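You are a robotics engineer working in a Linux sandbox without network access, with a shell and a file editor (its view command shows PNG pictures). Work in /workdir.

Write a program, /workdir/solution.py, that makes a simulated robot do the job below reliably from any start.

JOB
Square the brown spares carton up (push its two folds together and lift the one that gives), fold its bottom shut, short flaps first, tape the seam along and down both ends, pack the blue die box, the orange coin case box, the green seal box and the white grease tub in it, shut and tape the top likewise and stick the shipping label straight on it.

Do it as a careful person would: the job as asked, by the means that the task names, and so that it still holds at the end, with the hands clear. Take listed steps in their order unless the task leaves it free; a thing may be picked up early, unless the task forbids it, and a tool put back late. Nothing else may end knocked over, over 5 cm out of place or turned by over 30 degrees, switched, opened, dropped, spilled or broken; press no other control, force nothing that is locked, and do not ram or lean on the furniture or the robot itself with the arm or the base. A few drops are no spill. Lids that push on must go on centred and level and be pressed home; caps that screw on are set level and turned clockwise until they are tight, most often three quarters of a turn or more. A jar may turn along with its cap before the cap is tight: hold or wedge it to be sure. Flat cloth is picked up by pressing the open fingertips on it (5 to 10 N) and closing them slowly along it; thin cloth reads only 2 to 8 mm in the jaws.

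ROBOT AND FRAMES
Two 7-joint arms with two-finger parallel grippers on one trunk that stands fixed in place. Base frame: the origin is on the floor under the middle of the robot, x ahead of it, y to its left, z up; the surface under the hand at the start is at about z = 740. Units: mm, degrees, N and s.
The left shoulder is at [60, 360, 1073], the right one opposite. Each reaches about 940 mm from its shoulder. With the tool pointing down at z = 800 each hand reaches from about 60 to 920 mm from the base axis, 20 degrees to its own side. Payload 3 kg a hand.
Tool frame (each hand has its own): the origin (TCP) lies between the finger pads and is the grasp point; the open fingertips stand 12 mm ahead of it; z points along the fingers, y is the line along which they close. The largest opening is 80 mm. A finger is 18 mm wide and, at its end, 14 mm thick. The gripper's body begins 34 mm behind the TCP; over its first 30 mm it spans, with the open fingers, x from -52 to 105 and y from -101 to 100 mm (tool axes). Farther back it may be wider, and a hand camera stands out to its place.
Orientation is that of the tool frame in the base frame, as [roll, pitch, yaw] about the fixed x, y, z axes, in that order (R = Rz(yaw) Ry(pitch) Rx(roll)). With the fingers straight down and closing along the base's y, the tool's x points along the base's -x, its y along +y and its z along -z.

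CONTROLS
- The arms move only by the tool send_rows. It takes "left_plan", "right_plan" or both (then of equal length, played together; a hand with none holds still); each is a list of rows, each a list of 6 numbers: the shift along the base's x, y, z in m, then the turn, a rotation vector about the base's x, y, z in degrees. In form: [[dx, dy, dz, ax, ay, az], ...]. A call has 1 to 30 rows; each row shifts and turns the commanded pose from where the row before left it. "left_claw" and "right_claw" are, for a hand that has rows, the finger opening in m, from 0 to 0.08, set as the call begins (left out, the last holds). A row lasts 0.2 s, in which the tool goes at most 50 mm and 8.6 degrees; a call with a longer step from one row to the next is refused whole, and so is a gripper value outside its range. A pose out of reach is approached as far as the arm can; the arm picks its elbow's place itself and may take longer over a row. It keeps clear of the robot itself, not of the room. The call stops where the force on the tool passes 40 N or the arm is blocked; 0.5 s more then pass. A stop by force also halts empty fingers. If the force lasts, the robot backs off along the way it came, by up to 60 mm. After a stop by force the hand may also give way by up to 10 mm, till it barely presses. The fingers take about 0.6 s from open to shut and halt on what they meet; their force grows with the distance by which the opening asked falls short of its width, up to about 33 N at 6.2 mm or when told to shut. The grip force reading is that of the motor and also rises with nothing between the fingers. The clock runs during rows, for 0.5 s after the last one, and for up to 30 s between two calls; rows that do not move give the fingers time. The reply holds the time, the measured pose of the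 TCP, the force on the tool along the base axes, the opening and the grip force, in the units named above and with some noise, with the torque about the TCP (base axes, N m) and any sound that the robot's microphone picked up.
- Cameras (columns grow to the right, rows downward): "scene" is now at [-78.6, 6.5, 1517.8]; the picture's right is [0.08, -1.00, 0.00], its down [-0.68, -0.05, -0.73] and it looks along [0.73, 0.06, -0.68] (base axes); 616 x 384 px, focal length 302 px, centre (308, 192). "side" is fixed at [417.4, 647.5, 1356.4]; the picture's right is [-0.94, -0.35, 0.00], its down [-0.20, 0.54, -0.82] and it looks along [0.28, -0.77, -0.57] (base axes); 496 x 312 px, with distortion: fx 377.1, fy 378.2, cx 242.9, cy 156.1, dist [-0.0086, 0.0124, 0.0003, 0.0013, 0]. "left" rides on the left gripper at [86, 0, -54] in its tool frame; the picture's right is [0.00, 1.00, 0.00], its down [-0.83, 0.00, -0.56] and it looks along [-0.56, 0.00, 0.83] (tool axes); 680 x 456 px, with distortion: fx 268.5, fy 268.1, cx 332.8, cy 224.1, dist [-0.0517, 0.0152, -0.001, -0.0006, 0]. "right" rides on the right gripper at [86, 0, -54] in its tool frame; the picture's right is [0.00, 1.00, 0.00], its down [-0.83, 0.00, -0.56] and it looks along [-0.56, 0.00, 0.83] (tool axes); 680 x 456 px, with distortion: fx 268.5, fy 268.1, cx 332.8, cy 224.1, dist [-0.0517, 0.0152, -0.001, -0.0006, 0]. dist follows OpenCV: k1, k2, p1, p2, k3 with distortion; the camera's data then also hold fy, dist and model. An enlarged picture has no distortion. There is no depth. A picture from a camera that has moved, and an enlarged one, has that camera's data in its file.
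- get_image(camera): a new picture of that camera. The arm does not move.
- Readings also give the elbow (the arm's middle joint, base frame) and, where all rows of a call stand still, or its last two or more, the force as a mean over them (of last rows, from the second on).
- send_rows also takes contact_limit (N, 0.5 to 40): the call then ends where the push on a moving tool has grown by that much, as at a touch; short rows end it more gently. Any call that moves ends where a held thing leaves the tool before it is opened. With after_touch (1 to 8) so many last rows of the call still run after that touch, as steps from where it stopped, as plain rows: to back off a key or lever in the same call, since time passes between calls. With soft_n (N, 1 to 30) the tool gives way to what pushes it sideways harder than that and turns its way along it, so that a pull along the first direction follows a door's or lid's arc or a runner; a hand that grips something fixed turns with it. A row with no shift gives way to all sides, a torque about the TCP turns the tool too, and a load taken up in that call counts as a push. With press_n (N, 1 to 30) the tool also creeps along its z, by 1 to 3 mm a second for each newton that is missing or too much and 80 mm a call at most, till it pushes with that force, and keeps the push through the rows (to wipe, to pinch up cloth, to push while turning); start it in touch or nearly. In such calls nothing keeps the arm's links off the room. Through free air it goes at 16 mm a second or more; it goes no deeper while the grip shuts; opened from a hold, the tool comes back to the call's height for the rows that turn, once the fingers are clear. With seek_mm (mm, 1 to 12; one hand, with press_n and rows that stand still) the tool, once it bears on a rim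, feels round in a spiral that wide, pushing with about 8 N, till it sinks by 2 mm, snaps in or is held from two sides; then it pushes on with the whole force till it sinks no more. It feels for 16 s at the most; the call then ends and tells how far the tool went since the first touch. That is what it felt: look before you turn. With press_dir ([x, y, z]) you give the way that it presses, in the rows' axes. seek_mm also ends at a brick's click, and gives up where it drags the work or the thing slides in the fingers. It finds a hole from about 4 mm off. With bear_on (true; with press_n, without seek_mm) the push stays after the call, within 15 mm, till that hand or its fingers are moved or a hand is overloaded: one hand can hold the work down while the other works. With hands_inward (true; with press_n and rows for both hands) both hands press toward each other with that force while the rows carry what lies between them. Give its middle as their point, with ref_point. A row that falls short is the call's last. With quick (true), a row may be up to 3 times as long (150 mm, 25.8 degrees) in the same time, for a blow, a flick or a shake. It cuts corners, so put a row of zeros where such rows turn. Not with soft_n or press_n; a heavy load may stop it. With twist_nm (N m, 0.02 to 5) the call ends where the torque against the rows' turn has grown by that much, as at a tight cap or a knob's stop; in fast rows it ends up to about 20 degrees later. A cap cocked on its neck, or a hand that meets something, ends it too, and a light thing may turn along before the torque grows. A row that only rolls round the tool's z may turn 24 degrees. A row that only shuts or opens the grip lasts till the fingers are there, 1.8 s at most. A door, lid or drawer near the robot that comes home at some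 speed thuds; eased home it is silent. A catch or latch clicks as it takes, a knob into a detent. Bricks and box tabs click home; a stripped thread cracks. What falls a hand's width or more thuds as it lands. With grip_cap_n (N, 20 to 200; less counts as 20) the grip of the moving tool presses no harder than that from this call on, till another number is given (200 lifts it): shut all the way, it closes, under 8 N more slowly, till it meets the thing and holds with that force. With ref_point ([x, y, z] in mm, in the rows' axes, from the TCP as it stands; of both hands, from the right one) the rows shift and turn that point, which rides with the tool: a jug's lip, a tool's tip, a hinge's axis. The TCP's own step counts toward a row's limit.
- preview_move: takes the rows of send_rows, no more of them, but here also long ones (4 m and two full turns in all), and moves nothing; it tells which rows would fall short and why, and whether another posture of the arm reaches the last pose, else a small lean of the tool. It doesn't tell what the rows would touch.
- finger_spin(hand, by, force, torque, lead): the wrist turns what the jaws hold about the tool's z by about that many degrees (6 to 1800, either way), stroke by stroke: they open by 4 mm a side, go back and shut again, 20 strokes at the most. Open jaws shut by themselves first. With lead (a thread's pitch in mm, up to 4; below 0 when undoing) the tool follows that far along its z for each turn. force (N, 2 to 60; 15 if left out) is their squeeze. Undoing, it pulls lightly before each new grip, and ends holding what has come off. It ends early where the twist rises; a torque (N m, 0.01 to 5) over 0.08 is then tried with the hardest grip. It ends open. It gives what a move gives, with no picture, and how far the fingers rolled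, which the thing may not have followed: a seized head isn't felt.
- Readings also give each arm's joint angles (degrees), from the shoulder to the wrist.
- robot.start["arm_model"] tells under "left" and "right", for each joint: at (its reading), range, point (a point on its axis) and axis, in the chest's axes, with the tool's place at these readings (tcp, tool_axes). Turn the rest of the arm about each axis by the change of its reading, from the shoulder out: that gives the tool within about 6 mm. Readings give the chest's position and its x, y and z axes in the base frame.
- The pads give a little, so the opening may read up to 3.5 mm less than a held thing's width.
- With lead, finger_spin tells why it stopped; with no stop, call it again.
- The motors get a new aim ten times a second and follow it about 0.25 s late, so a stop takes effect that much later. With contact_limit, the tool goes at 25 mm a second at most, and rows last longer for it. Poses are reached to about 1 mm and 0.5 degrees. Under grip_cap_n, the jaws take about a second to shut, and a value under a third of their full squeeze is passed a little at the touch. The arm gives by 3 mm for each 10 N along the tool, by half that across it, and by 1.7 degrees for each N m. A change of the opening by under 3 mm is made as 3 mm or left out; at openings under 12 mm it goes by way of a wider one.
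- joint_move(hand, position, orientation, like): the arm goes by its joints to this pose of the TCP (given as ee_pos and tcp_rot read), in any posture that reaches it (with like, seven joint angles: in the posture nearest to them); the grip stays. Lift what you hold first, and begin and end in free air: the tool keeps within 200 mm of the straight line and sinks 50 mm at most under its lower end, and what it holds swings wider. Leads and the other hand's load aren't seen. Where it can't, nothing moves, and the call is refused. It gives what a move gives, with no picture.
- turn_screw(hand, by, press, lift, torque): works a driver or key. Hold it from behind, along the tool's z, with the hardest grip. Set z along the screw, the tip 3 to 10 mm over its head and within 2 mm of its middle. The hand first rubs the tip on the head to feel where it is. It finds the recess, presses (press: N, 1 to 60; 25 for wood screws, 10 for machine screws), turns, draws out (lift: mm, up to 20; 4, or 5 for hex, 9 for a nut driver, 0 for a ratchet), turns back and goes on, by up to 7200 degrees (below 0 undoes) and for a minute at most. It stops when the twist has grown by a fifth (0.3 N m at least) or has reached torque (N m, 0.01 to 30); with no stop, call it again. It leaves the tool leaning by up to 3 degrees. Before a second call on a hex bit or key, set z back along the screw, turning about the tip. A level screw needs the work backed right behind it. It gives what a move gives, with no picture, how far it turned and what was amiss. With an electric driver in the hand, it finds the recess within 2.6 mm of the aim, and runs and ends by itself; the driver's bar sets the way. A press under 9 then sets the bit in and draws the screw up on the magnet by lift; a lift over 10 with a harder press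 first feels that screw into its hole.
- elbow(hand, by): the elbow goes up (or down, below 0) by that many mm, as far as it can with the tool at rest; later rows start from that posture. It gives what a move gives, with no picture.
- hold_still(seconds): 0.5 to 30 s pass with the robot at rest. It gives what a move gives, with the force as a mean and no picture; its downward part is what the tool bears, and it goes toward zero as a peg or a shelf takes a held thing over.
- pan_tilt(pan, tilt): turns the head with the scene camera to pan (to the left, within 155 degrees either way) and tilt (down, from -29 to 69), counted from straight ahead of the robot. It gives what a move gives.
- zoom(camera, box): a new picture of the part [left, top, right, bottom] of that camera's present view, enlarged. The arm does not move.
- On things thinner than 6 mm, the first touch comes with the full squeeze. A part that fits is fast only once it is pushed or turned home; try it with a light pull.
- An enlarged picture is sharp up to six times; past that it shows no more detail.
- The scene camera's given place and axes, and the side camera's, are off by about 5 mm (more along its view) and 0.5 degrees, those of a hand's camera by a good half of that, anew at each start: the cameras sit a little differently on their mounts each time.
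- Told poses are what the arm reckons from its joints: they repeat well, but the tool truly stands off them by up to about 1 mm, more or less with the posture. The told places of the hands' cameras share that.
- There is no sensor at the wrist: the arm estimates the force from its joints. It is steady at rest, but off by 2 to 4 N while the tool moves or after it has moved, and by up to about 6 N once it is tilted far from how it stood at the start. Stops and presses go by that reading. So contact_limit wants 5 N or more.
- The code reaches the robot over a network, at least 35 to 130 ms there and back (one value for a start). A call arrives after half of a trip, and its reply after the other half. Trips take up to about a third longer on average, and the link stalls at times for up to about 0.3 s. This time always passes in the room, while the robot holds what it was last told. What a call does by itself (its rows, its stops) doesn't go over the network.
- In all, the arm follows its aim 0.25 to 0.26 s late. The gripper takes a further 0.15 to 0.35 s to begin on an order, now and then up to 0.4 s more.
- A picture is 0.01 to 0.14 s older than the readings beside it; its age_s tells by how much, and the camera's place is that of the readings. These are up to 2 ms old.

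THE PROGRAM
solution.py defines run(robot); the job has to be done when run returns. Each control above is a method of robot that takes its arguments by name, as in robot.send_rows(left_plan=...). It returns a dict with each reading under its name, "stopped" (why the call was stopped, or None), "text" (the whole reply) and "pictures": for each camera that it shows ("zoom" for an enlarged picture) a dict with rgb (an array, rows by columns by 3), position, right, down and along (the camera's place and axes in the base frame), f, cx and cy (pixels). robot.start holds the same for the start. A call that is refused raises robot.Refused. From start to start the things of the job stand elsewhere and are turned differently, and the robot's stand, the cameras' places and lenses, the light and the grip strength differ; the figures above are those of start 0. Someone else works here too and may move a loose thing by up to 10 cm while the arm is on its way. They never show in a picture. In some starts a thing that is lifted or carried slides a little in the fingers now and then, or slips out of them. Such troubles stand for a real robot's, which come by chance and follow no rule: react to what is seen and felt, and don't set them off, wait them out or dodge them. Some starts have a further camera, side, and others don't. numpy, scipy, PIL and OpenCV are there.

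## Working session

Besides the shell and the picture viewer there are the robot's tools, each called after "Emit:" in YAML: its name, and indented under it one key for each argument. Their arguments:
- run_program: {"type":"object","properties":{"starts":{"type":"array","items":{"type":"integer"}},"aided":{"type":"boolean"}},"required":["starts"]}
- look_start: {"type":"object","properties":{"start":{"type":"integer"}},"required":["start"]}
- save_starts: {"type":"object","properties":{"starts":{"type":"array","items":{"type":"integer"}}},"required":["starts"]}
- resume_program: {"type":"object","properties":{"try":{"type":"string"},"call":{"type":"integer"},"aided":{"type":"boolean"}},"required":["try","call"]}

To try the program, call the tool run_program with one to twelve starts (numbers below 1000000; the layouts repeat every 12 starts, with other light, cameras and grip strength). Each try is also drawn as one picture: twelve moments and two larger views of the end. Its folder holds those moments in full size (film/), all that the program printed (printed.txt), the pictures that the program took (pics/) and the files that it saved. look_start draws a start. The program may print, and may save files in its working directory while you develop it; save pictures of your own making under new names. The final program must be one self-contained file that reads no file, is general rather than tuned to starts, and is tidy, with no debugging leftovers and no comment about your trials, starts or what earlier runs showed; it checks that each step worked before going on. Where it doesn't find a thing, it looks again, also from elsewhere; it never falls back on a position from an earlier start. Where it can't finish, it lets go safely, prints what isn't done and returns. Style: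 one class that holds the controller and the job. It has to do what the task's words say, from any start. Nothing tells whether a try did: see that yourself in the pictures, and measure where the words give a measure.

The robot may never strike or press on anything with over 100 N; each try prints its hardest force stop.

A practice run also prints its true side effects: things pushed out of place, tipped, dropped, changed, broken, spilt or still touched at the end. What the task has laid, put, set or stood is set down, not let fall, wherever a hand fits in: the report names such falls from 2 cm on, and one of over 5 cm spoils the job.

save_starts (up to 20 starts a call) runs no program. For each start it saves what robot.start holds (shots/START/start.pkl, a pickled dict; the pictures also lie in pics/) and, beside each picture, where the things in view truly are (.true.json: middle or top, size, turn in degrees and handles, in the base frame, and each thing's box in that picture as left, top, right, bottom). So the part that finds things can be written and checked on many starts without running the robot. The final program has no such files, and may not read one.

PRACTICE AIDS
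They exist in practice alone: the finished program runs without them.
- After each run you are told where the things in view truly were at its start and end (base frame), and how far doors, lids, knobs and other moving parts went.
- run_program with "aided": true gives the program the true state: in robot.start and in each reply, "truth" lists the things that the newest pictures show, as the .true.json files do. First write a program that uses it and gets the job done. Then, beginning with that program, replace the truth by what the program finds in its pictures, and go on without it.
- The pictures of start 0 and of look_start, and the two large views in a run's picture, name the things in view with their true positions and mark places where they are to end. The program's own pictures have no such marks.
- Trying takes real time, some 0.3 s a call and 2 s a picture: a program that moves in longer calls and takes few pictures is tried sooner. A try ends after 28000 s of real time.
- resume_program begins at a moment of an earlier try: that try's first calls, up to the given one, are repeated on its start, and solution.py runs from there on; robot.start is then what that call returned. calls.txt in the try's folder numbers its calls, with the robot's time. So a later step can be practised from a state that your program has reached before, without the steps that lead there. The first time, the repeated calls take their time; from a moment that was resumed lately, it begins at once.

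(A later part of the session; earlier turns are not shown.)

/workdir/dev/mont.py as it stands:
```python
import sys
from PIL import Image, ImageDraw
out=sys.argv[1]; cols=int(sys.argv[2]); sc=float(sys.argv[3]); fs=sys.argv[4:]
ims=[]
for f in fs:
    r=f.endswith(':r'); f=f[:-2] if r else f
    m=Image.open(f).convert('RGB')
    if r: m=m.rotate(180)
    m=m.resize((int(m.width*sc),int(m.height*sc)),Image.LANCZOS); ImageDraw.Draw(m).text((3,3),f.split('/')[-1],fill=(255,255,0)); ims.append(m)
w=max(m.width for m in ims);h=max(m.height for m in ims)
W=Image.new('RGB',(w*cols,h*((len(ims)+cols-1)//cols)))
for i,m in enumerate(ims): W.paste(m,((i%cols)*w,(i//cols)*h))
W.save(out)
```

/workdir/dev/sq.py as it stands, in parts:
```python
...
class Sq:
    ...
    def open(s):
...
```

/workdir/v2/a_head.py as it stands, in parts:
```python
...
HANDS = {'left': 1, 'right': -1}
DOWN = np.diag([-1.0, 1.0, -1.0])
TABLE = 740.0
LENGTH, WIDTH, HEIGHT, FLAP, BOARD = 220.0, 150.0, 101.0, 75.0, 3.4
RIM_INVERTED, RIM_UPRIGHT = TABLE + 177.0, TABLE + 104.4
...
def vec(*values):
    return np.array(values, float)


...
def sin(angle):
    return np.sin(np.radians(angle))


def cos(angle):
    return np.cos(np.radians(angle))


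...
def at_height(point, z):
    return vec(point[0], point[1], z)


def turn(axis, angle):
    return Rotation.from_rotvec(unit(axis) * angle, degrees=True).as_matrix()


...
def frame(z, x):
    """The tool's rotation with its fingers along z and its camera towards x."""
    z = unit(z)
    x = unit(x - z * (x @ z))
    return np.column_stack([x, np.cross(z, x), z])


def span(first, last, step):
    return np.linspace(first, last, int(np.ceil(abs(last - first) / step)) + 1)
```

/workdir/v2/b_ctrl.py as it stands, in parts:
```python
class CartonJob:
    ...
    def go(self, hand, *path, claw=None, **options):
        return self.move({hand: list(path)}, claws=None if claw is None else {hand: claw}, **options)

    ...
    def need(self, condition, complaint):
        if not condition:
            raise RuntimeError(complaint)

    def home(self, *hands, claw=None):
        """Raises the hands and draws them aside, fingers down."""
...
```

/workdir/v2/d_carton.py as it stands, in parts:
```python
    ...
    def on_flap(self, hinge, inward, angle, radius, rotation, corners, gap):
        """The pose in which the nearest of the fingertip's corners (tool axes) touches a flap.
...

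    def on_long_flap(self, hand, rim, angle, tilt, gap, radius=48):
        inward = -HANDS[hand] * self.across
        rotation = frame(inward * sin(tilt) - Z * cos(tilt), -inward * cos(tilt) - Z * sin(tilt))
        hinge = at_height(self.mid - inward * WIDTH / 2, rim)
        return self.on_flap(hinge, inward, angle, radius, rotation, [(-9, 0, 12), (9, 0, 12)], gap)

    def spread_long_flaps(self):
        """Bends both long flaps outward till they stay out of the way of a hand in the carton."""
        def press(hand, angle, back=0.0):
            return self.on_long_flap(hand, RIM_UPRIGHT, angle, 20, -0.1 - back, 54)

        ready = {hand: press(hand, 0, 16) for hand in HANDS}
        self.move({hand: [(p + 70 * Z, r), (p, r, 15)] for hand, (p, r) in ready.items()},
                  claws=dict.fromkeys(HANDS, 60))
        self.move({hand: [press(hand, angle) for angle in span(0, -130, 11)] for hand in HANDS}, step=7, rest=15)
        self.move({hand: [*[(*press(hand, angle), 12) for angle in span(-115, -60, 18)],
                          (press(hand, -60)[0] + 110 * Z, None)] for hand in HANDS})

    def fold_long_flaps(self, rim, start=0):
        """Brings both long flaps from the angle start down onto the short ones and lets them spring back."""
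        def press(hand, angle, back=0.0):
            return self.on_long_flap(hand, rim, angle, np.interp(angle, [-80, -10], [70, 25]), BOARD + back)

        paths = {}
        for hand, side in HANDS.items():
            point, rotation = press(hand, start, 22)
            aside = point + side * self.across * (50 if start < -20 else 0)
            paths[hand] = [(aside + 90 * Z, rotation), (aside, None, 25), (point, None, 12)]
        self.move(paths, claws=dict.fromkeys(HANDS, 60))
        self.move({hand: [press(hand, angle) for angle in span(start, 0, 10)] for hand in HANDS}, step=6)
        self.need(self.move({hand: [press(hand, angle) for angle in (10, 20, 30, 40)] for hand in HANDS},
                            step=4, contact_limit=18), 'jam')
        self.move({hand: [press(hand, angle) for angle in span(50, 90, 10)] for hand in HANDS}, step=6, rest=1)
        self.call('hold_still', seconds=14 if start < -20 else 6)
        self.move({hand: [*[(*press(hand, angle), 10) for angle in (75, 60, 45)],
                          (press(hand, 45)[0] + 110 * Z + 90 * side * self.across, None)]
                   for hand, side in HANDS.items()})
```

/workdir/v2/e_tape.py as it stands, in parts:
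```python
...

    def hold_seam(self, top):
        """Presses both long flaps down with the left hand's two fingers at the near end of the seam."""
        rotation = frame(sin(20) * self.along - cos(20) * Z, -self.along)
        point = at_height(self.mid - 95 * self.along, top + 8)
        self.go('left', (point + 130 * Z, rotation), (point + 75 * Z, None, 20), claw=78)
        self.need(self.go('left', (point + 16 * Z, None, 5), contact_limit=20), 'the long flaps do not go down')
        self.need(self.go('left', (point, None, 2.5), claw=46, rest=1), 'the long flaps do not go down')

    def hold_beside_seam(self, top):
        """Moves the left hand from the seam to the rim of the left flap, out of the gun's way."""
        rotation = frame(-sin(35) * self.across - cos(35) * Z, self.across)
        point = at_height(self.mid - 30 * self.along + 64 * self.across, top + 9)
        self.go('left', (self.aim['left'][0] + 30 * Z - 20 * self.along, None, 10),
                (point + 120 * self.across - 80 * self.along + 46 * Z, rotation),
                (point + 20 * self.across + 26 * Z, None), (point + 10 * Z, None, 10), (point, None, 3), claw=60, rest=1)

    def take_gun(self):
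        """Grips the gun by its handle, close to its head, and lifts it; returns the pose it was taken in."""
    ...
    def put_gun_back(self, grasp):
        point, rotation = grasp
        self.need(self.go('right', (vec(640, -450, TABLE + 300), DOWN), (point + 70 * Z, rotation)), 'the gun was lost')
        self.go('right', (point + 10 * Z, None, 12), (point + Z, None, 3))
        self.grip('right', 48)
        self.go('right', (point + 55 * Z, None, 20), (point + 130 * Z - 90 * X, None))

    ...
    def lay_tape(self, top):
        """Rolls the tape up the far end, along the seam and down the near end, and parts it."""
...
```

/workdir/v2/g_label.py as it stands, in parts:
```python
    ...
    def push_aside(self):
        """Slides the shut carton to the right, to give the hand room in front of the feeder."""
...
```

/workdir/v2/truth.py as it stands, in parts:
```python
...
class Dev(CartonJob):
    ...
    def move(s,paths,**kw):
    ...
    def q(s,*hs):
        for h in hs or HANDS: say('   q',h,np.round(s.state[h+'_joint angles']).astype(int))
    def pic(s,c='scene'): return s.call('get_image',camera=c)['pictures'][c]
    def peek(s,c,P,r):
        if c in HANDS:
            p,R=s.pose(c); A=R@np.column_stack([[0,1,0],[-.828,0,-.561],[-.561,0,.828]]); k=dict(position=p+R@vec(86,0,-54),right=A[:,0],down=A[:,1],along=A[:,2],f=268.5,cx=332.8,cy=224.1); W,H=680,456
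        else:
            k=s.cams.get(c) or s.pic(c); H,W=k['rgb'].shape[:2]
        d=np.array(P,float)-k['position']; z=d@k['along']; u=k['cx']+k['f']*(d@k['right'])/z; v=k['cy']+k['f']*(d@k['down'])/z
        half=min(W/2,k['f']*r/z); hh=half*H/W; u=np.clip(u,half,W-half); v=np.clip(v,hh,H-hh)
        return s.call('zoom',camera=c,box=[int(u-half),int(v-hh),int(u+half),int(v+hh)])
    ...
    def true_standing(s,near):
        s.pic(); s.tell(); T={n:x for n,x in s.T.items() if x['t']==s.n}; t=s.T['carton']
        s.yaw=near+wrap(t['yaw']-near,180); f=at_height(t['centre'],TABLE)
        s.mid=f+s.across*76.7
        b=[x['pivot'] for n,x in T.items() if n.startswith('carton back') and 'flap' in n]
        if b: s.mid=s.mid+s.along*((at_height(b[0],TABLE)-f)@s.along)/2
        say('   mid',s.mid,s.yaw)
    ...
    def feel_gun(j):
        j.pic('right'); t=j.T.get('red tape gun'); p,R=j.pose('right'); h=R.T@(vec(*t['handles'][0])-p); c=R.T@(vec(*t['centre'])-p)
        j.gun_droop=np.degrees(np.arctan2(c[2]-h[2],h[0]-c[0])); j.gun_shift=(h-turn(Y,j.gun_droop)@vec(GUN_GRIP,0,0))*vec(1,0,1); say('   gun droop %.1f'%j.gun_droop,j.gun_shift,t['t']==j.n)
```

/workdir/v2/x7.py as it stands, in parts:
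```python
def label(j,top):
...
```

```bash
cd /workdir/v2; python3 - <<'E'
s=open('d_carton.py').read()
i=s.index("    def on_long_flap"); j=s.index("    def spread_long_flaps")
s=s[:i]+'''    def on_long_flap(self, hand, rim, angle, tilt, gap, radius=48, ahead=0):
        inward = -HANDS[hand] * self.across
        rotation = frame(inward * sin(tilt) - Z * cos(tilt), -inward * cos(tilt) - Z * sin(tilt))
        hinge = at_height(self.mid - inward * WIDTH / 2 + ahead * self.along, rim)
        return self.on_flap(hinge, inward, angle, radius, rotation, [(-9, 0, 12), (9, 0, 12)], gap)

'''+s[j:]
i=s.index("    def fold_long_flaps")
s=s[:i]+'''    def fold_long_flaps(self, rim, start=0):
        """Brings both long flaps from the angle start down onto the short ones and keeps them there."""
        def press(hand, angle, back=0.0):
            tilt = np.interp(angle, [-80, -10], [70, 25])
            return self.on_long_flap(hand, rim, angle, tilt, BOARD + back, ahead=35 if hand == 'right' else 20)

        paths = {}
        for hand, side in HANDS.items():
            point, rotation = press(hand, start, 22)
            aside = point + side * self.across * (50 if start < -20 else 0)
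            paths[hand] = [(aside + 90 * Z, rotation), (aside, None, 25), (point, None, 12)]
        self.move(paths, claws=dict.fromkeys(HANDS, 60))
        self.move({hand: [press(hand, angle) for angle in span(start, 0, 10)] for hand in HANDS}, step=6)
        self.need(self.move({hand: [press(hand, angle) for angle in (10, 20, 30, 40)] for hand in HANDS},
                            step=4, contact_limit=18), 'jam')
        self.move({hand: [press(hand, angle) for angle in span(50, 92, 11)] for hand in HANDS}, step=6, rest=10)
        self.go('left', *[(*press('left', angle), 10) for angle in (75, 60, 45, 30)],
                (press('left', 30)[0] + 60 * Z + 30 * self.across, None))

    def hold_seam(self, rim):
        """Folds the left flap again with one finger of the left hand, whose other finger takes over the right flap."""
        rotation = frame(sin(20) * self.along - cos(20) * Z, -self.along)
        hinge = at_height(self.mid + self.across * WIDTH / 2 - 90 * self.along, rim)

        def press(angle, back=0.0):
            corners = [(x, y, 12) for x in (-9, 9) for y in (25, 39)]
            point, _ = self.on_flap(hinge, -self.across, angle, WIDTH / 2 - 32, rotation, corners, BOARD + back)
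            return point - Z * np.interp(angle, [45, 90], [0, 5]), rotation

        self.go('left', (press(20, 10)[0] + 70 * Z + 50 * self.across, rotation), (press(20, 10)[0] + 50 * Z, None),
                (*press(20, 10), 12), claw=50)
        self.need(self.go('left', *[press(angle) for angle in span(20, 90, 10)], step=4, rest=1), 'the long flaps do not go down')
        self.go('right', (self.aim['right'][0] + 12 * Z, None, 6), (self.aim['right'][0] + 90 * Z - 90 * self.across, None))

'''
open('d_carton.py','w').write(s)
s=open('e_tape.py').read()
i=s.index("    def hold_seam"); j=s.index("    def hold_beside_seam")
s=s[:i]+s[j:]
open('e_tape.py','w').write(s)
E
cat > x8.py <<'E'
def run(robot):
    j=Dev(robot); j.edge=535; j.true_standing(-14); top=RIM_UPRIGHT+BOARD
    j.fold_long_flaps(RIM_UPRIGHT,-72); j.hold_seam(RIM_UPRIGHT); j.q(); j.true_standing(-14); j.pic('right')
    g=j.take_gun(); j.lay_tape(top); j.q('right'); j.put_gun_back(g); j.home('left','right'); j.true_standing(-14); j.peek('scene',j.mid+60*Z,170)
E
./mk x8.py
```

```text
(no output)
```

Emit:
resume_program:
  try: "047_start0"
  call: 192
  aided: true

```text
start 0: the program crashed; ended at 506 s after 13 calls; force stops 0; side effects: sp carton back top is still touched; sp carton front top is still touched; picture: runs/048_start0/film.png
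truly, at the start (base frame, mm): brown spares carton middle [731.0, -161.0, 742.0], turned -105.0 degrees; blue die box middle [618.0, 131.0, 760.0], turned -73.0 degrees; brown spares carton inside top [688.0, -149.0, 818.0], turned -105.0 degrees; orange coin case box middle [624.0, 32.0, 757.0], turned -41.0 degrees; green seal box middle [724.0, 100.0, 752.0], turned -23.0 degrees; white grease tub middle [645.0, 223.0, 759.0], turned 169.0 degrees; shipping label middle [839.0, 260.0, 815.0], turned -95.0 degrees; brown spares carton back bottom flap middle [607.0, -283.0, 751.0], turned to 0.0 degrees (shut 90.0, open 0.0); brown spares carton back wall middle [693.0, -306.0, 751.0], turned to 178.0 degrees (shut 90.0, open 0.0); brown spares carton right bottom flap middle [602.0, -318.0, 744.0], turned to -0.0 degrees (shut 90.0, open 0.0); brown spares carton front bottom flap middle [645.0, -138.0, 742.0], turned to 0.0 degrees (shut 90.0, open 0.0); brown spares carton left bottom flap middle [658.0, -105.0, 748.0], turned to 0.0 degrees (shut 90.0, open 0.0); brown spares carton left wall middle [740.0, -127.0, 748.0], turned to 2.0 degrees (shut 90.0, open 0.0); brown spares carton back top flap middle [779.0, -328.0, 751.0], turned to 0.0 degrees (shut 90.0, open 0.0); brown spares carton front top flap middle [817.0, -183.0, 742.0], turned to 0.0 degrees (shut 90.0, open 0.0); brown spares carton left top flap middle [822.0, -148.0, 748.0], turned to 0.0 degrees (shut 90.0, open 0.0)
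truly, at the end (base frame, mm): brown spares carton middle [627.0, -187.0, 792.0], turned 166.0 degrees; blue die box middle [634.0, -156.0, 763.0], turned -14.0 degrees; orange coin case box middle [650.0, -91.0, 761.0], turned 77.0 degrees; green seal box middle [649.0, -87.0, 791.0], turned 76.0 degrees; white grease tub middle [632.0, -155.0, 802.0], turned -116.0 degrees; shipping label middle [839.0, 260.0, 815.0], turned -95.0 degrees; brown spares carton right top flap middle [573.0, -95.0, 839.0], turned to 89.5 degrees (shut 90.0, open 0.0); brown spares carton right wall middle [535.0, -86.0, 792.0], turned to 89.4 degrees (shut 90.0, open 0.0); brown spares carton back top flap middle [652.0, -75.0, 845.0], turned to 87.2 degrees (shut 90.0, open 0.0); brown spares carton front top flap middle [636.0, -150.0, 845.0], turned to 87.6 degrees (shut 90.0, open 0.0); brown spares carton right bottom flap middle [573.0, -95.0, 745.0], turned to 89.7 degrees (shut 90.0, open 0.0); brown spares carton back wall middle [662.0, -38.0, 792.0], turned to 90.6 degrees (shut 90.0, open 0.0); brown spares carton front bottom flap middle [636.0, -150.0, 742.0], turned to 90.0 degrees (shut 90.0, open 0.0); brown spares carton left top flap middle [716.0, -130.0, 838.0], turned to 91.3 degrees (shut 90.0, open 0.0); brown spares carton left bottom flap middle [716.0, -130.0, 745.0], turned to 89.7 degrees (shut 90.0, open 0.0); brown spares carton left wall middle [753.0, -139.0, 792.0], turned to 89.4 degrees (shut 90.0, open 0.0)
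truly, parts that move: brown spares carton back bottom flap turns from 90 (shut) to 0 (open) degrees: 0 at the start, 0 to 90 on the way, 90 at the end; brown spares carton back wall turns from 90 (shut) to 0 (open) degrees: 178 at the start, 90.6 to 178 on the way, 90.6 at the end; brown spares carton right bottom flap turns from 90 (shut) to 0 (open) degrees: -0 at the start, -0 to 89.7 on the way, 89.7 at the end; brown spares carton front bottom flap turns from 90 (shut) to 0 (open) degrees: 0 at the start, 0 to 90 on the way, 90 at the end; brown spares carton left bottom flap turns from 90 (shut) to 0 (open) degrees: 0 at the start, 0 to 89.7 on the way, 89.7 at the end; brown spares carton left wall turns from 90 (shut) to 0 (open) degrees: 2 at the start, 2 to 89.4 on the way, 89.4 at the end; brown spares carton back top flap turns from 90 (shut) to 0 (open) degrees: 0 at the start, -72.2 to 87.4 on the way, 87.2 at the end; brown spares carton front top flap turns from 90 (shut) to 0 (open) degrees: 0 at the start, -72 to 88.2 on the way, 87.6 at the end
Traceback (most recent call last):
  File "solution.py", line 544, in run
    g=j.take_gun(); j.lay_tape(top); j.q('right'); j.put_gun_back(g); j.home('left','right'); j.true_standing(-14); j.peek('scene',j.mid+60*Z,170)
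  File "solution.py", line 414, in take_gun
    handle, yaw = self.see_gun()
                  ~~~~~~~~~~~~^^
  File "solution.py", line 537, in see_gun
    s.go('right',(vec(720,-540,900),DOWN),claw=60); s.pic('right'); t=s.T['red tape gun']; return vec(*t['handles'][0]),t['yaw']
                                                                      ~~~^^^^^^^^^^^^^^^^
KeyError: 'red tape gun'
```

```bash
cd /workdir; ./dev/pr 70 ; ls runs/048*/pics | grep png
```

```text
   carton [627.0, -186.0, 792.0] yaw 166.0 tilt 90 1 | btf=-72 ftf=-72 rtf=87
   mid [ 644.5 -111.3  740. ] -14.0
#2 477s fold_long_fl l[698  22 832] w60 r[ 644 -258  830] w60 
#3 481s fold_long_fl l[686 -26 904] w60 r[ 656 -209  902] w60 
#4 484s fold_long_fl l[677 -62 896] F[0 4 1] w60 r[ 665 -174  896] w60 
#5 490s fold_long_fl l[672 -83 865] e[-0.1  2.   3.9] F[ 1  3 10] w60 r[ 671 -152  863] F[-2 -2  8] w60 
#6 492s fold_long_fl l[685 -25 961] F[0 1 4] w60 
#7 496s hold_seam l[564 -41 903] F[1 2 4] w50 
#8 502s hold_seam l[553 -86 860] e[0.2 2.5 3.1] F[0 7 8] w50 
#9 503s hold_seam r[ 648 -238  950] w60 
   q left [ 47  31  -5 113 -22  20  48]
   q right [ 16  15  -9 121  40  42 -98]
   carton [627.0, -187.0, 792.0] yaw 166.0 tilt 90 10 | bbf=90 fbf=90 lbf=90 rbf=90 btf=87 ftf=87 ltf=91 rtf=90 lw=89? rw=89
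   mid [ 644.1 -112.2  740. ] -14.0
#12 506s see_gun r[ 719 -540  900] w60 
236_scene.png
237_scene.png
247_scene.png
248_right.png
250_right.png
```

```bash
cd /workdir; rm -f /tmp/m.png; python3 dev/mont.py /tmp/m.png 3 0.75 runs/048_start0/pics/247_scene.png runs/048_start0/pics/248_right.png runs/048_start0/pics/250_right.png; tail -3 runs/048_start0/calls.txt
```

```text
203 503.2 s get_image
204 505.8 s send_rows
205 505.8 s get_image
```

View /tmp/m.png

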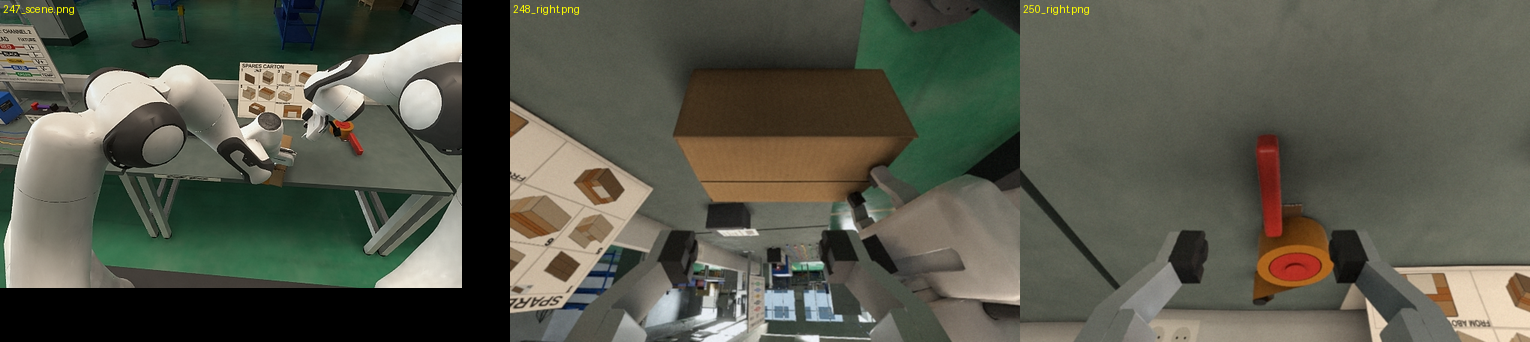

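```bash
cd /workdir/v2; python3 - <<'E'
s=open('truth.py').read()
s=s.replace("""        s.go('right',(vec(720,-540,900),DOWN),claw=60); s.pic('right'); t=s.T['red tape gun']; return""","""        s.T.pop('red tape gun',None)
        for p in ((720,-540,900),(790,-540,930),(640,-560,960),(560,-600,1080)):
            s.go('right',(vec(*p),DOWN),claw=80); s.pic('right')
            if 'red tape gun' not in s.T: s.pic()
            if 'red tape gun' in s.T: break
        t=s.T['red tape gun']; return""")
open('truth.py','w').write(s)
E
cat > x8.py <<'E'
def run(robot):
    j=Dev(robot); j.edge=535; j.mid=vec(644.1,-112.2,740); j.yaw=-14; top=RIM_UPRIGHT+BOARD
    g=j.take_gun(); j.lay_tape(top); j.q('right'); j.put_gun_back(g); j.home('left','right'); j.true_standing(-14); j.peek('scene',j.mid+60*Z,170)
E
./mk x8.py
```

```text
(no output)
```

Emit:
resume_program:
  try: "048_start0"
  call: 203
  aided: true

```text
start 0: the program ran to its end; ended at 586 s after 28 calls; force stops 0; side effects: none; picture: runs/049_start0/film.png
truly, at the start (base frame, mm): brown spares carton middle [731.0, -161.0, 742.0], turned -105.0 degrees; blue die box middle [618.0, 131.0, 760.0], turned -73.0 degrees; brown spares carton inside top [688.0, -149.0, 818.0], turned -105.0 degrees; orange coin case box middle [624.0, 32.0, 757.0], turned -41.0 degrees; green seal box middle [724.0, 100.0, 752.0], turned -23.0 degrees; white grease tub middle [645.0, 223.0, 759.0], turned 169.0 degrees; shipping label middle [839.0, 260.0, 815.0], turned -95.0 degrees; brown spares carton back bottom flap middle [607.0, -283.0, 751.0], turned to 0.0 degrees (shut 90.0, open 0.0); brown spares carton back wall middle [693.0, -306.0, 751.0], turned to 178.0 degrees (shut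 90.0, open 0.0); brown spares carton right bottom flap middle [602.0, -318.0, 744.0], turned to -0.0 degrees (shut 90.0, open 0.0); brown spares carton front bottom flap middle [645.0, -138.0, 742.0], turned to 0.0 degrees (shut 90.0, open 0.0); brown spares carton left bottom flap middle [658.0, -105.0, 748.0], turned to 0.0 degrees (shut 90.0, open 0.0); brown spares carton left wall middle [740.0, -127.0, 748.0], turned to 2.0 degrees (shut 90.0, open 0.0); brown spares carton back top flap middle [779.0, -328.0, 751.0], turned to 0.0 degrees (shut 90.0, open 0.0); brown spares carton front top flap middle [817.0, -183.0, 742.0], turned to 0.0 degrees (shut 90.0, open 0.0); brown spares carton left top flap middle [822.0, -148.0, 748.0], turned to 0.0 degrees (shut 90.0, open 0.0)
truly, at the end (base frame, mm): brown spares carton middle [627.0, -188.0, 792.0], turned 166.0 degrees; blue die box middle [635.0, -156.0, 763.0], turned -14.0 degrees; green seal box middle [650.0, -88.0, 791.0], turned 76.0 degrees; white grease tub middle [633.0, -156.0, 802.0], turned -116.0 degrees; shipping label middle [839.0, 260.0, 815.0], turned -95.0 degrees; brown spares carton front top flap middle [636.0, -150.0, 843.0], turned to 89.7 degrees (shut 90.0, open 0.0); brown spares carton back top flap middle [653.0, -75.0, 843.0], turned to 89.7 degrees (shut 90.0, open 0.0); brown spares carton right top flap middle [573.0, -95.0, 839.0], turned to 89.7 degrees (shut 90.0, open 0.0); brown spares carton back wall middle [662.0, -38.0, 792.0], turned to 90.6 degrees (shut 90.0, open 0.0)
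truly, parts that move: brown spares carton back bottom flap turns from 90 (shut) to 0 (open) degrees: 0 at the start, 0 to 0 on the way, 0 at the end; brown spares carton back wall turns from 90 (shut) to 0 (open) degrees: 178 at the start, 90.6 to 178 on the way, 90.6 at the end; brown spares carton right bottom flap turns from 90 (shut) to 0 (open) degrees: -0 at the start, -0 to -0 on the way, -0 at the end; brown spares carton front bottom flap turns from 90 (shut) to 0 (open) degrees: 0 at the start, 0 to 90 on the way, 90 at the end; brown spares carton left bottom flap turns from 90 (shut) to 0 (open) degrees: 0 at the start, 0 to 89.7 on the way, 89.7 at the end; brown spares carton left wall turns from 90 (shut) to 0 (open) degrees: 2 at the start, 2 to 89.4 on the way, 89.4 at the end; brown spares carton back top flap turns from 90 (shut) to 0 (open) degrees: 0 at the start, -72.2 to 89.8 on the way, 89.7 at the end; brown spares carton front top flap turns from 90 (shut) to 0 (open) degrees: 0 at the start, -72 to 89.8 on the way, 89.7 at the end
```

```bash
cd /workdir; ./dev/pr 70 ; ls runs/049*/pics | grep png
```

```text
#1 506s see_gun r[ 720 -540  901] w80 
#3 509s take_gun r[ 841 -534  770] w48 
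#4 511s take_gun r[ 841 -534  770] w22 
#5 514s take_gun r[ 701 -450 1000] F[ 0  3 -6] w22 
#6 519s roll r[ 822 -155 1096] w22 
   gun droop 0.2 [ 0.2  0.  17. ] True
#8 521s roll r[ 806 -170  948] w22 
#9 524s roll r[ 788 -167  949] F[ 6  2 -1] w22 rip
#10 528s roll r[ 788 -166 1024] w22 rip, snap, rip, rip
#11 531s roll r[ 771 -162 1034] F[1 1 4] w22 rip
#12 532s roll r[ 771 -162 1034] F[1 1 6] w22 
#13 537s roll r[ 664 -136 1034] F[1 1 8] w22 rip, rip, rip
#14 543s hold_beside_ l[630 -43 859] e[-0.9 -0.3  2.5] F[-4  4 15] w60 
#16 552s roll r[428 -76 994] w22 rip, rip, riprip, rip
#17 557s roll r[413 -72 977] F[-7  3 -1] w22 rip
#18 561s roll r[414 -72 915] F[-5  3 -1] w22 rip, rip, snap, rip
#19 563s roll r[399 -69 915] w22 
#20 566s roll r[403 -70 973] w22 snap
#21 568s roll r[ 417  -73 1083] w22 
   q right [-13 -25  33 162 122  79  40]
#22 574s put_gun_back r[ 843 -535  839] F[ 0  1 -4] w22 
   !! 23 ['right hand out of reach, approached as far as the arm can: row 7 (row 7: the arm is stretched; short by 4.0 mm and 0.0 degrees)']
#23 576s put_gun_back r[ 844 -535  787] F[-2  0 12] w22 
#24 579s put_gun_back r[ 843 -534  787] w48 
#25 580s put_gun_back r[ 750 -535  888] e[ -2.4  -0.1 -11.5] w48 
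#26 585s home l[ 519  270 1077] e[-1.3 -0.5 -3.3] F[0 2 4] w60 r[ 517 -490 1068] e[ -2.8   0.1 -11.7] w48 
   carton [627.0, -188.0, 792.0] yaw 166.0 tilt 90 27 | fbf=90? lbf=90? btf=90 ftf=90 ltf=91? rtf=90 lw=89? rw=89?
   mid [ 644.4 -113.3  740. ] -14.0
250_right.png
252_right.png
257_right.png
280_scene.png
281_zoom.png
```

```bash
cd /workdir; rm -f /tmp/m.png; python3 dev/mont.py /tmp/m.png 3 0.8 runs/049_start0/pics/257_right.png runs/049_start0/pics/280_scene.png runs/049_start0/pics/281_zoom.png; ls runs/049_start0/film
```

```text
00_471s.png
01_496s.png
02_496s.png
03_524s.png
04_524s.png
05_552s.png
06_552s.png
07_585s.png
08_585s.png
09_585s.png
10_585s.png
11_586s.png
```

View /tmp/m.png

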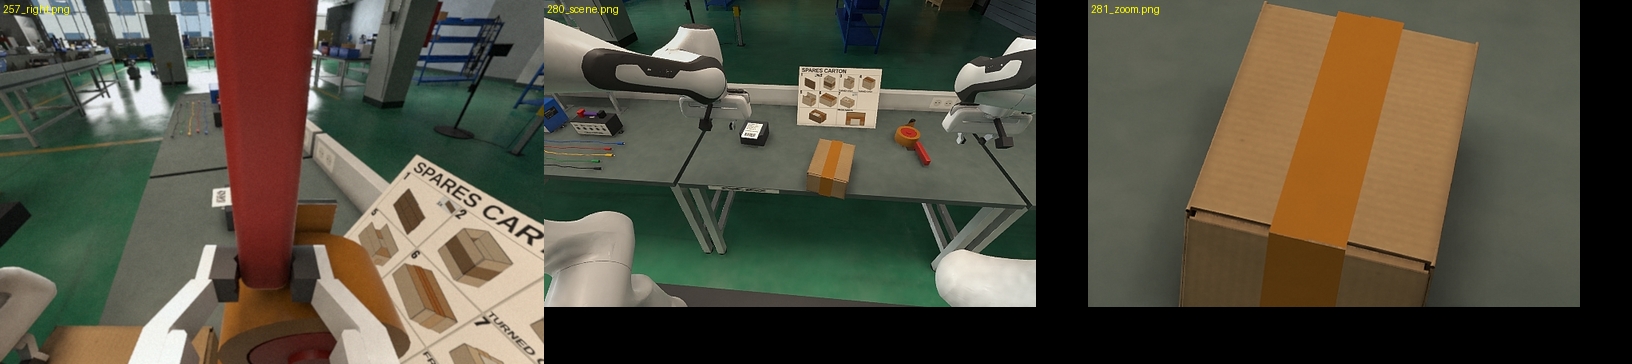

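View /workdir/runs/049_start0/film.png

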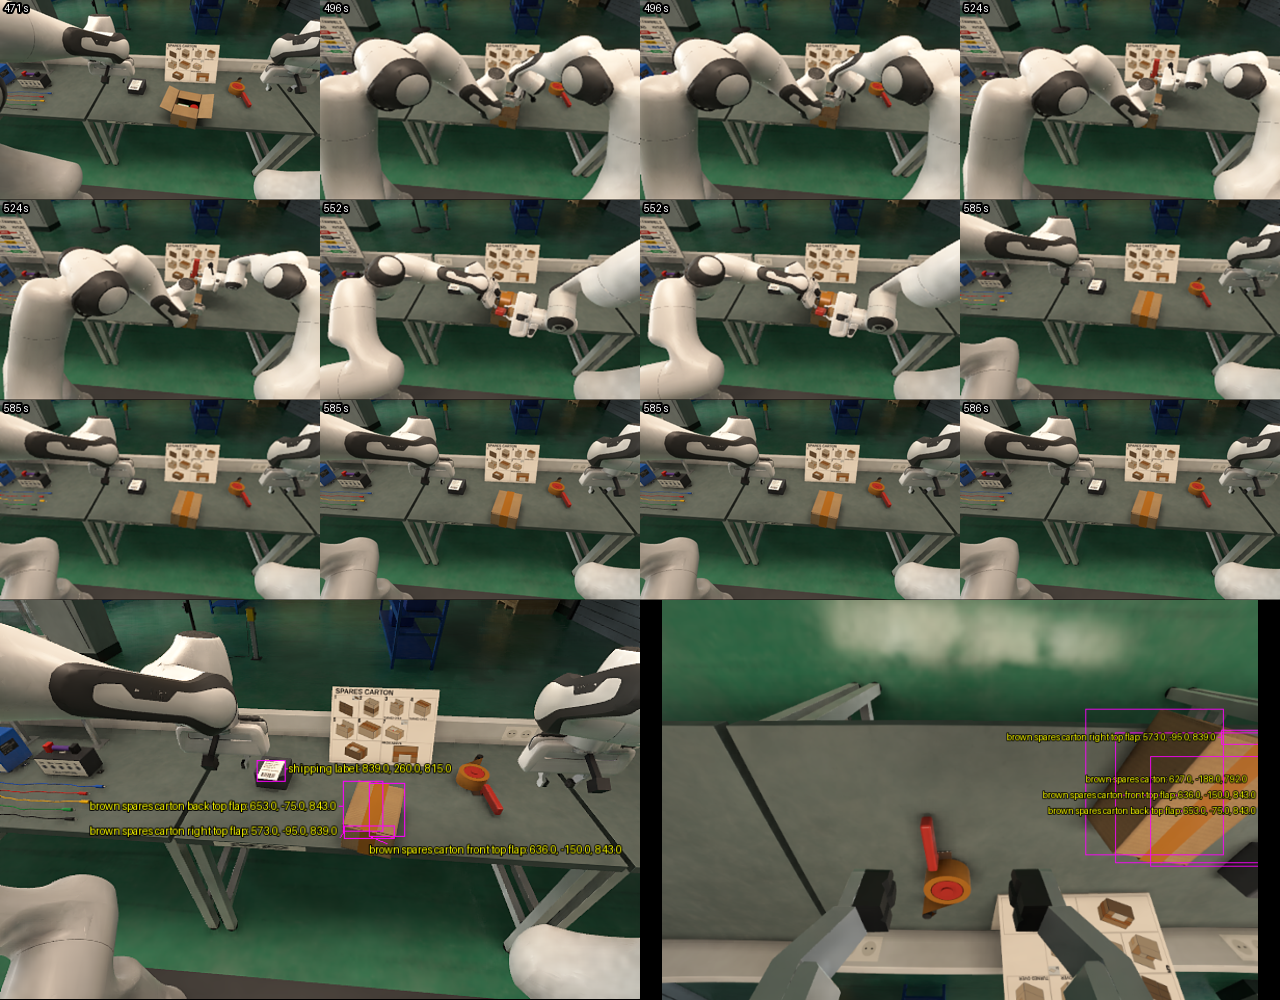

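```bash
cd /workdir/v2; python3 - <<'E'
s=open('e_tape.py').read()
s=s.replace("""        point, rotation = grasp
        self.need(self.go('right', (vec(640, -450, TABLE + 300), DOWN), (point + 70 * Z, rotation)), 'the gun was lost')
        self.go('right', (point + 10 * Z, None, 12), (point + Z, None, 3))
""","""        self.need(self.go('right', (vec(640, -450, TABLE + 300), DOWN), rest=1), 'the gun was lost')
        self.feel_gun()
        rotation = grasp[1] @ turn(Y, -self.gun_droop)
        point = grasp[0] - rotation @ self.gun_shift
        self.need(self.go('right', (point + 50 * Z, rotation), (point + 12 * Z, None, 12)), 'the gun was lost')
        self.go('right', (point, None, 3))
""")
open('e_tape.py','w').write(s)
E
python3 - <<'E'
s=open('/workdir/v2/x7.py').read()
s=s[:s.index('def run')]+'''def run(robot):
    j=Dev(robot); j.edge=535; j.mid=vec(644.1,-112.2,740); j.yaw=-14; top=RIM_UPRIGHT+BOARD
    g=j.take_gun(); j.lay_tape(top); j.q('right'); j.put_gun_back(g); j.home('left','right'); j.true_standing(-14); j.peek('scene',j.mid+60*Z-110*j.along,120)
    j.go('right',(vec(830,-260,930),frame(-Z+.3*X,-Y))); j.peek('right',j.mid+60*Z+110*j.along,130); j.home('right')
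    j.push_aside(); j.home('left'); j.true_standing(-14); label(j,top)
'''
open('/workdir/v2/x9.py','w').write(s)
E
./mk x9.py
```

```text
(no output)
```

Emit:
resume_program:
  try: "048_start0"
  call: 203
  aided: true

```text
start 0: the program ran to its end; ended at 646 s after 70 calls; force stops 0; side effects: none; picture: runs/050_start0/film.png
truly, at the start (base frame, mm): brown spares carton middle [731.0, -161.0, 742.0], turned -105.0 degrees; blue die box middle [618.0, 131.0, 760.0], turned -73.0 degrees; brown spares carton inside top [688.0, -149.0, 818.0], turned -105.0 degrees; orange coin case box middle [624.0, 32.0, 757.0], turned -41.0 degrees; green seal box middle [724.0, 100.0, 752.0], turned -23.0 degrees; white grease tub middle [645.0, 223.0, 759.0], turned 169.0 degrees; shipping label middle [839.0, 260.0, 815.0], turned -95.0 degrees; brown spares carton back bottom flap middle [607.0, -283.0, 751.0], turned to 0.0 degrees (shut 90.0, open 0.0); brown spares carton back wall middle [693.0, -306.0, 751.0], turned to 178.0 degrees (shut 90.0, open 0.0); brown spares carton right bottom flap middle [602.0, -318.0, 744.0], turned to -0.0 degrees (shut 90.0, open 0.0); brown spares carton front bottom flap middle [645.0, -138.0, 742.0], turned to 0.0 degrees (shut 90.0, open 0.0); brown spares carton left bottom flap middle [658.0, -105.0, 748.0], turned to 0.0 degrees (shut 90.0, open 0.0); brown spares carton left wall middle [740.0, -127.0, 748.0], turned to 2.0 degrees (shut 90.0, open 0.0); brown spares carton back top flap middle [779.0, -328.0, 751.0], turned to 0.0 degrees (shut 90.0, open 0.0); brown spares carton front top flap middle [817.0, -183.0, 742.0], turned to 0.0 degrees (shut 90.0, open 0.0); brown spares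 carton left top flap middle [822.0, -148.0, 748.0], turned to 0.0 degrees (shut 90.0, open 0.0)
truly, at the end (base frame, mm): brown spares carton middle [604.0, -285.0, 792.0], turned 167.0 degrees; shipping label middle [628.0, -174.0, 845.0], turned -103.0 degrees; brown spares carton front top flap middle [613.0, -248.0, 843.0], turned to 89.8 degrees (shut 90.0, open 0.0); brown spares carton right top flap middle [549.0, -193.0, 839.0], turned to 89.7 degrees (shut 90.0, open 0.0); brown spares carton left top flap middle [692.0, -226.0, 838.0], turned to 91.2 degrees (shut 90.0, open 0.0); brown spares carton back top flap middle [629.0, -172.0, 843.0], turned to 89.8 degrees (shut 90.0, open 0.0); brown spares carton right wall middle [512.0, -185.0, 792.0], turned to 89.4 degrees (shut 90.0, open 0.0); brown spares carton left wall middle [730.0, -234.0, 792.0], turned to 89.4 degrees (shut 90.0, open 0.0)
truly, parts that move: brown spares carton back bottom flap turns from 90 (shut) to 0 (open) degrees: 0 at the start, 0 to 90 on the way, 90 at the end; brown spares carton back wall turns from 90 (shut) to 0 (open) degrees: 178 at the start, 90.6 to 178 on the way, 90.6 at the end; brown spares carton right bottom flap turns from 90 (shut) to 0 (open) degrees: -0 at the start, -0 to 89.7 on the way, 89.7 at the end; brown spares carton front bottom flap turns from 90 (shut) to 0 (open) degrees: 0 at the start, 0 to 90 on the way, 90 at the end; brown spares carton left bottom flap turns from 90 (shut) to 0 (open) degrees: 0 at the start, 0 to 89.7 on the way, 89.7 at the end; brown spares carton left wall turns from 90 (shut) to 0 (open) degrees: 2 at the start, 2 to 89.4 on the way, 89.4 at the end; brown spares carton back top flap turns from 90 (shut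) to 0 (open) degrees: 0 at the start, 0 to 89.9 on the way, 89.8 at the end; brown spares carton front top flap turns from 90 (shut) to 0 (open) degrees: 0 at the start, 0 to 89.9 on the way, 89.8 at the end
```

```bash
cd /workdir; ./dev/pr 90 ; ls runs/050*/pics | grep png | tr '\n' ' '
```

```text
#1 506s see_gun r[ 720 -540  901] w80 
#3 509s take_gun r[ 842 -534  770] w48 
#4 511s take_gun r[ 842 -535  770] w22 
#5 514s take_gun r[ 700 -450 1000] F[ 0  3 -5] w22 
#6 518s roll r[ 822 -155 1095] w22 
   gun droop 0.1 [-1.4  0.   0.5] True
#8 521s roll r[ 809 -154  950] w22 
#9 524s roll r[ 792 -151  951] e[ 2.  -2.2  0.9] F[ 6  2 -1] w22 rip
#10 528s roll r[ 792 -150 1026] w22 rip, snap, rip, rip
#11 531s roll r[ 774 -146 1036] F[1 0 4] w22 rip
#12 532s roll r[ 774 -146 1036] F[1 0 5] w22 
#13 533s roll r[ 774 -147 1035] e[ 0.1 -1.4  2.2] F[1 0 6] w22 
#14 538s roll r[ 668 -119 1035] F[3 2 6] w22 rip, rip, rip
#15 544s hold_beside_ l[630 -42 859] e[-0.6  0.3  2.2] F[-3  4 15] w60 
#17 553s roll r[430 -60 994] F[2 2 5] w22 rip, rip, riprip, rip
#18 558s roll r[416 -56 977] e[-2.7  0.3 -1.3] F[-7  3  0] w22 rip
#19 562s roll r[416 -56 915] e[-2.6 -0.  -1.2] F[-4  4 -1] w22 rip, rip, snap, rip
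#20 564s roll r[401 -53 915] w22 
#21 567s roll r[405 -54 974] w22 snap
#22 569s roll r[ 419  -57 1083] w22 
   q right [ -2 -21  25 160 123  74  38]
#23 573s put_gun_back r[ 639 -450 1039] F[ 0  2 -5] w22 
   gun droop 0.5 [-1.2  0.   1.5] True
#25 576s put_gun_back r[ 840 -535  782] F[ 0  2 -4] w22 
#26 578s put_gun_back r[ 840 -535  770] w22 
#27 580s put_gun_back r[ 840 -535  769] w48 
#28 582s put_gun_back r[ 750 -535  899] w48 
#29 587s home l[ 519  269 1077] e[-1.2 -0.6 -3.3] w60 r[ 519 -490 1079] w48 
   carton [627.0, -188.0, 792.0] yaw 166.0 tilt 90 30 | bbf=90? fbf=90? btf=90 ftf=90 ltf=91? rtf=90 lw=89? rw=89?
   mid [ 644.4 -113.3  740. ] -14.0
#32 591s run r[ 829 -261  931] w48 
#34 595s home r[ 520 -490 1080] w48 
#36 603s push_aside l[684 -72 950] w80 
#37 607s home l[ 518  271 1080] w80 
   carton [605.0, -286.0, 792.0] yaw 165.0 tilt 90 38 | bbf=90? fbf=90 lbf=90? rbf=90? btf=90 ftf=90 ltf=91 rtf=90 lw=89 rw=89
   mid [ 623.5 -211.5  740. ] -15.0
skew 27.627587212462366
#40 612s label l[795 264 830] w60 
   q left [-119  -77  112   99  -54   -8   24]
#41 614s label l[796 264 831] F[3 0 6] w0 
    label u 89 v 511 10.0 0 [815.0, 836.0] True
#43 618s label l[726 270 855] w0 
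#44 619s label l[696 272 973] w0 
    label u -21 v 492 9.0 45 [902.0, 978.0] True
#46 624s label l[ 619 -172  964] w0 
   q left [-96 -51 136  86 -38  41  -6]
    label u 18 v 36 0.0 48 [889.0, 969.0] True
#48 627s label l[ 620 -172  928] w0 
    label u 19 v 37 0.0 48 [853.0, 933.0] True
#50 628s label l[ 618 -171  920] w0 
    label u 16 v 37 0.0 47 [846.0, 925.0] True
#52 630s label l[ 609 -169  910] w0 
    label u 12 v 37 0.0 40 [845.0, 916.0] True
#54 631s label l[ 602 -167  897] w0 
    label u 8 v 36 0.0 30 [845.0, 904.0] True
#56 633s label l[ 598 -166  883] w0 
    label u 7 v 37 0.0 13 [844.0, 890.0] True
#58 634s label l[ 597 -166  872] w0 
    label u 6 v 36 0.0 4 [845.0, 879.0] True
#60 636s label l[ 598 -166  872] F[2 1 4] w14 
    label u 2 v 38 2.0 0 [845.0, 875.0] True
#62 637s label l[ 590 -170  880] w14 
    label u 2 v 38 2.0 0 [845.0, 875.0] True
#64 639s label l[ 579 -175  893] w14 
    label u -5 v 37 2.0 0 [845.0, 846.0] True
#66 642s label l[ 559 -185  915] w14 
    label u -5 v 37 2.0 0 [845.0, 846.0] True
#68 645s home l[ 519  270 1079] w14 
    label u -5 v 37 2.0 0 [845.0, 846.0] True
   carton [604.0, -285.0, 792.0] yaw 167.0 tilt 90 70 | bbf=90? fbf=90 lbf=90? rbf=90? btf=90 ftf=90 ltf=91 rtf=90 lw=89 rw=89
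   mid [ 620.5 -210.1  740. ] -13.0
251_right.png 253_right.png 258_right.png 277_right.png 283_scene.png 284_zoom.png 286_zoom.png 291_scene.png 292_scene.png 295_zoom.png 298_zoom.png 300_zoom.png 302_zoom.png 304_zoom.png 306_zoom.png 308_zoom.png 310_zoom.png 312_zoom.png 314_zoom.png 316_zoom.png 319_zoom.png 321_zoom.png 323_zoom.png 324_scene.png 
```

```bash
cd /workdir/runs/050_start0/pics; rm -f /tmp/m.png; python3 /workdir/dev/mont.py /tmp/m.png 4 0.62 284_zoom.png 286_zoom.png 295_zoom.png 300_zoom.png 306_zoom.png 312_zoom.png 314_zoom.png 323_zoom.png
```

```text
(no output)
```

View /tmp/m.png

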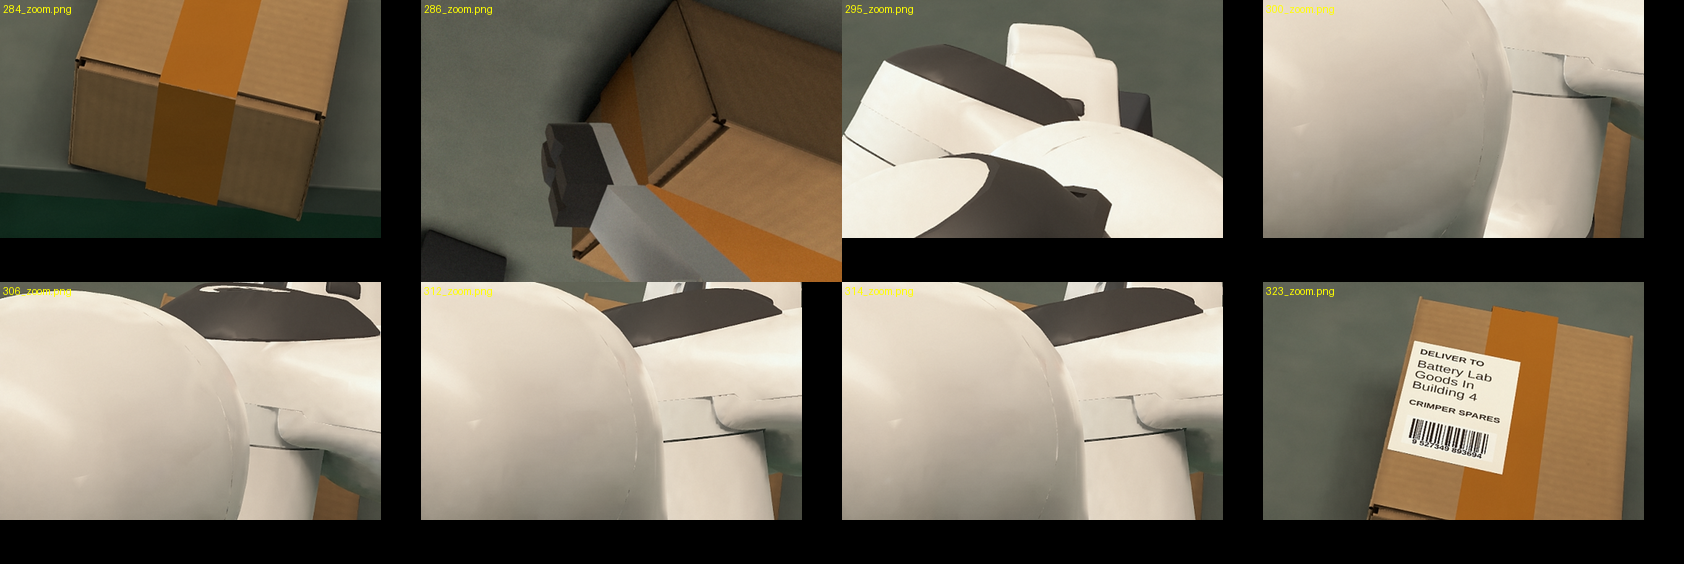

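```bash
cd /workdir/runs/050_start0/pics; python3 - <<'E'
from PIL import Image, ImageEnhance
import numpy as np
a=Image.open('284_zoom.png').convert('RGB').crop((180,100,440,360)).resize((700,700),Image.LANCZOS)
b=Image.open('286_zoom.png').convert('RGB').crop((230,50,490,310)).resize((700,700),Image.LANCZOS)
m=Image.new('RGB',(1400,700)); m.paste(ImageEnhance.Brightness(a).enhance(2),(0,0)); m.paste(ImageEnhance.Brightness(b).enhance(2),(700,0)); m.save('/tmp/m.png')
E
ls /workdir/pics | head -30; grep -l "" /workdir/runs/00[2-6]*/pics/*zoom.json 2>/dev/null | head -20
```

```text
/workdir/runs/002_start0/pics/003_zoom.json
/workdir/runs/002_start0/pics/009_zoom.json
/workdir/runs/003_start0/pics/002_zoom.json
/workdir/runs/003_start0/pics/003_zoom.json
/workdir/runs/003_start0/pics/004_zoom.json
/workdir/runs/003_start0/pics/005_zoom.json
/workdir/runs/003_start0/pics/006_zoom.json
/workdir/runs/003_start0/pics/007_zoom.json
/workdir/runs/003_start0/pics/015_zoom.json
/workdir/runs/003_start0/pics/018_zoom.json
/workdir/runs/003_start0/pics/024_zoom.json
/workdir/runs/004_start0/pics/003_zoom.json
/workdir/runs/004_start0/pics/006_zoom.json
/workdir/runs/004_start0/pics/008_zoom.json
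/workdir/runs/004_start0/pics/011_zoom.json
/workdir/runs/004_start0/pics/023_zoom.json
/workdir/runs/004_start0/pics/025_zoom.json
/workdir/runs/004_start0/pics/028_zoom.json
/workdir/runs/004_start0/pics/030_zoom.json
/workdir/runs/004_start0/pics/034_zoom.json
```

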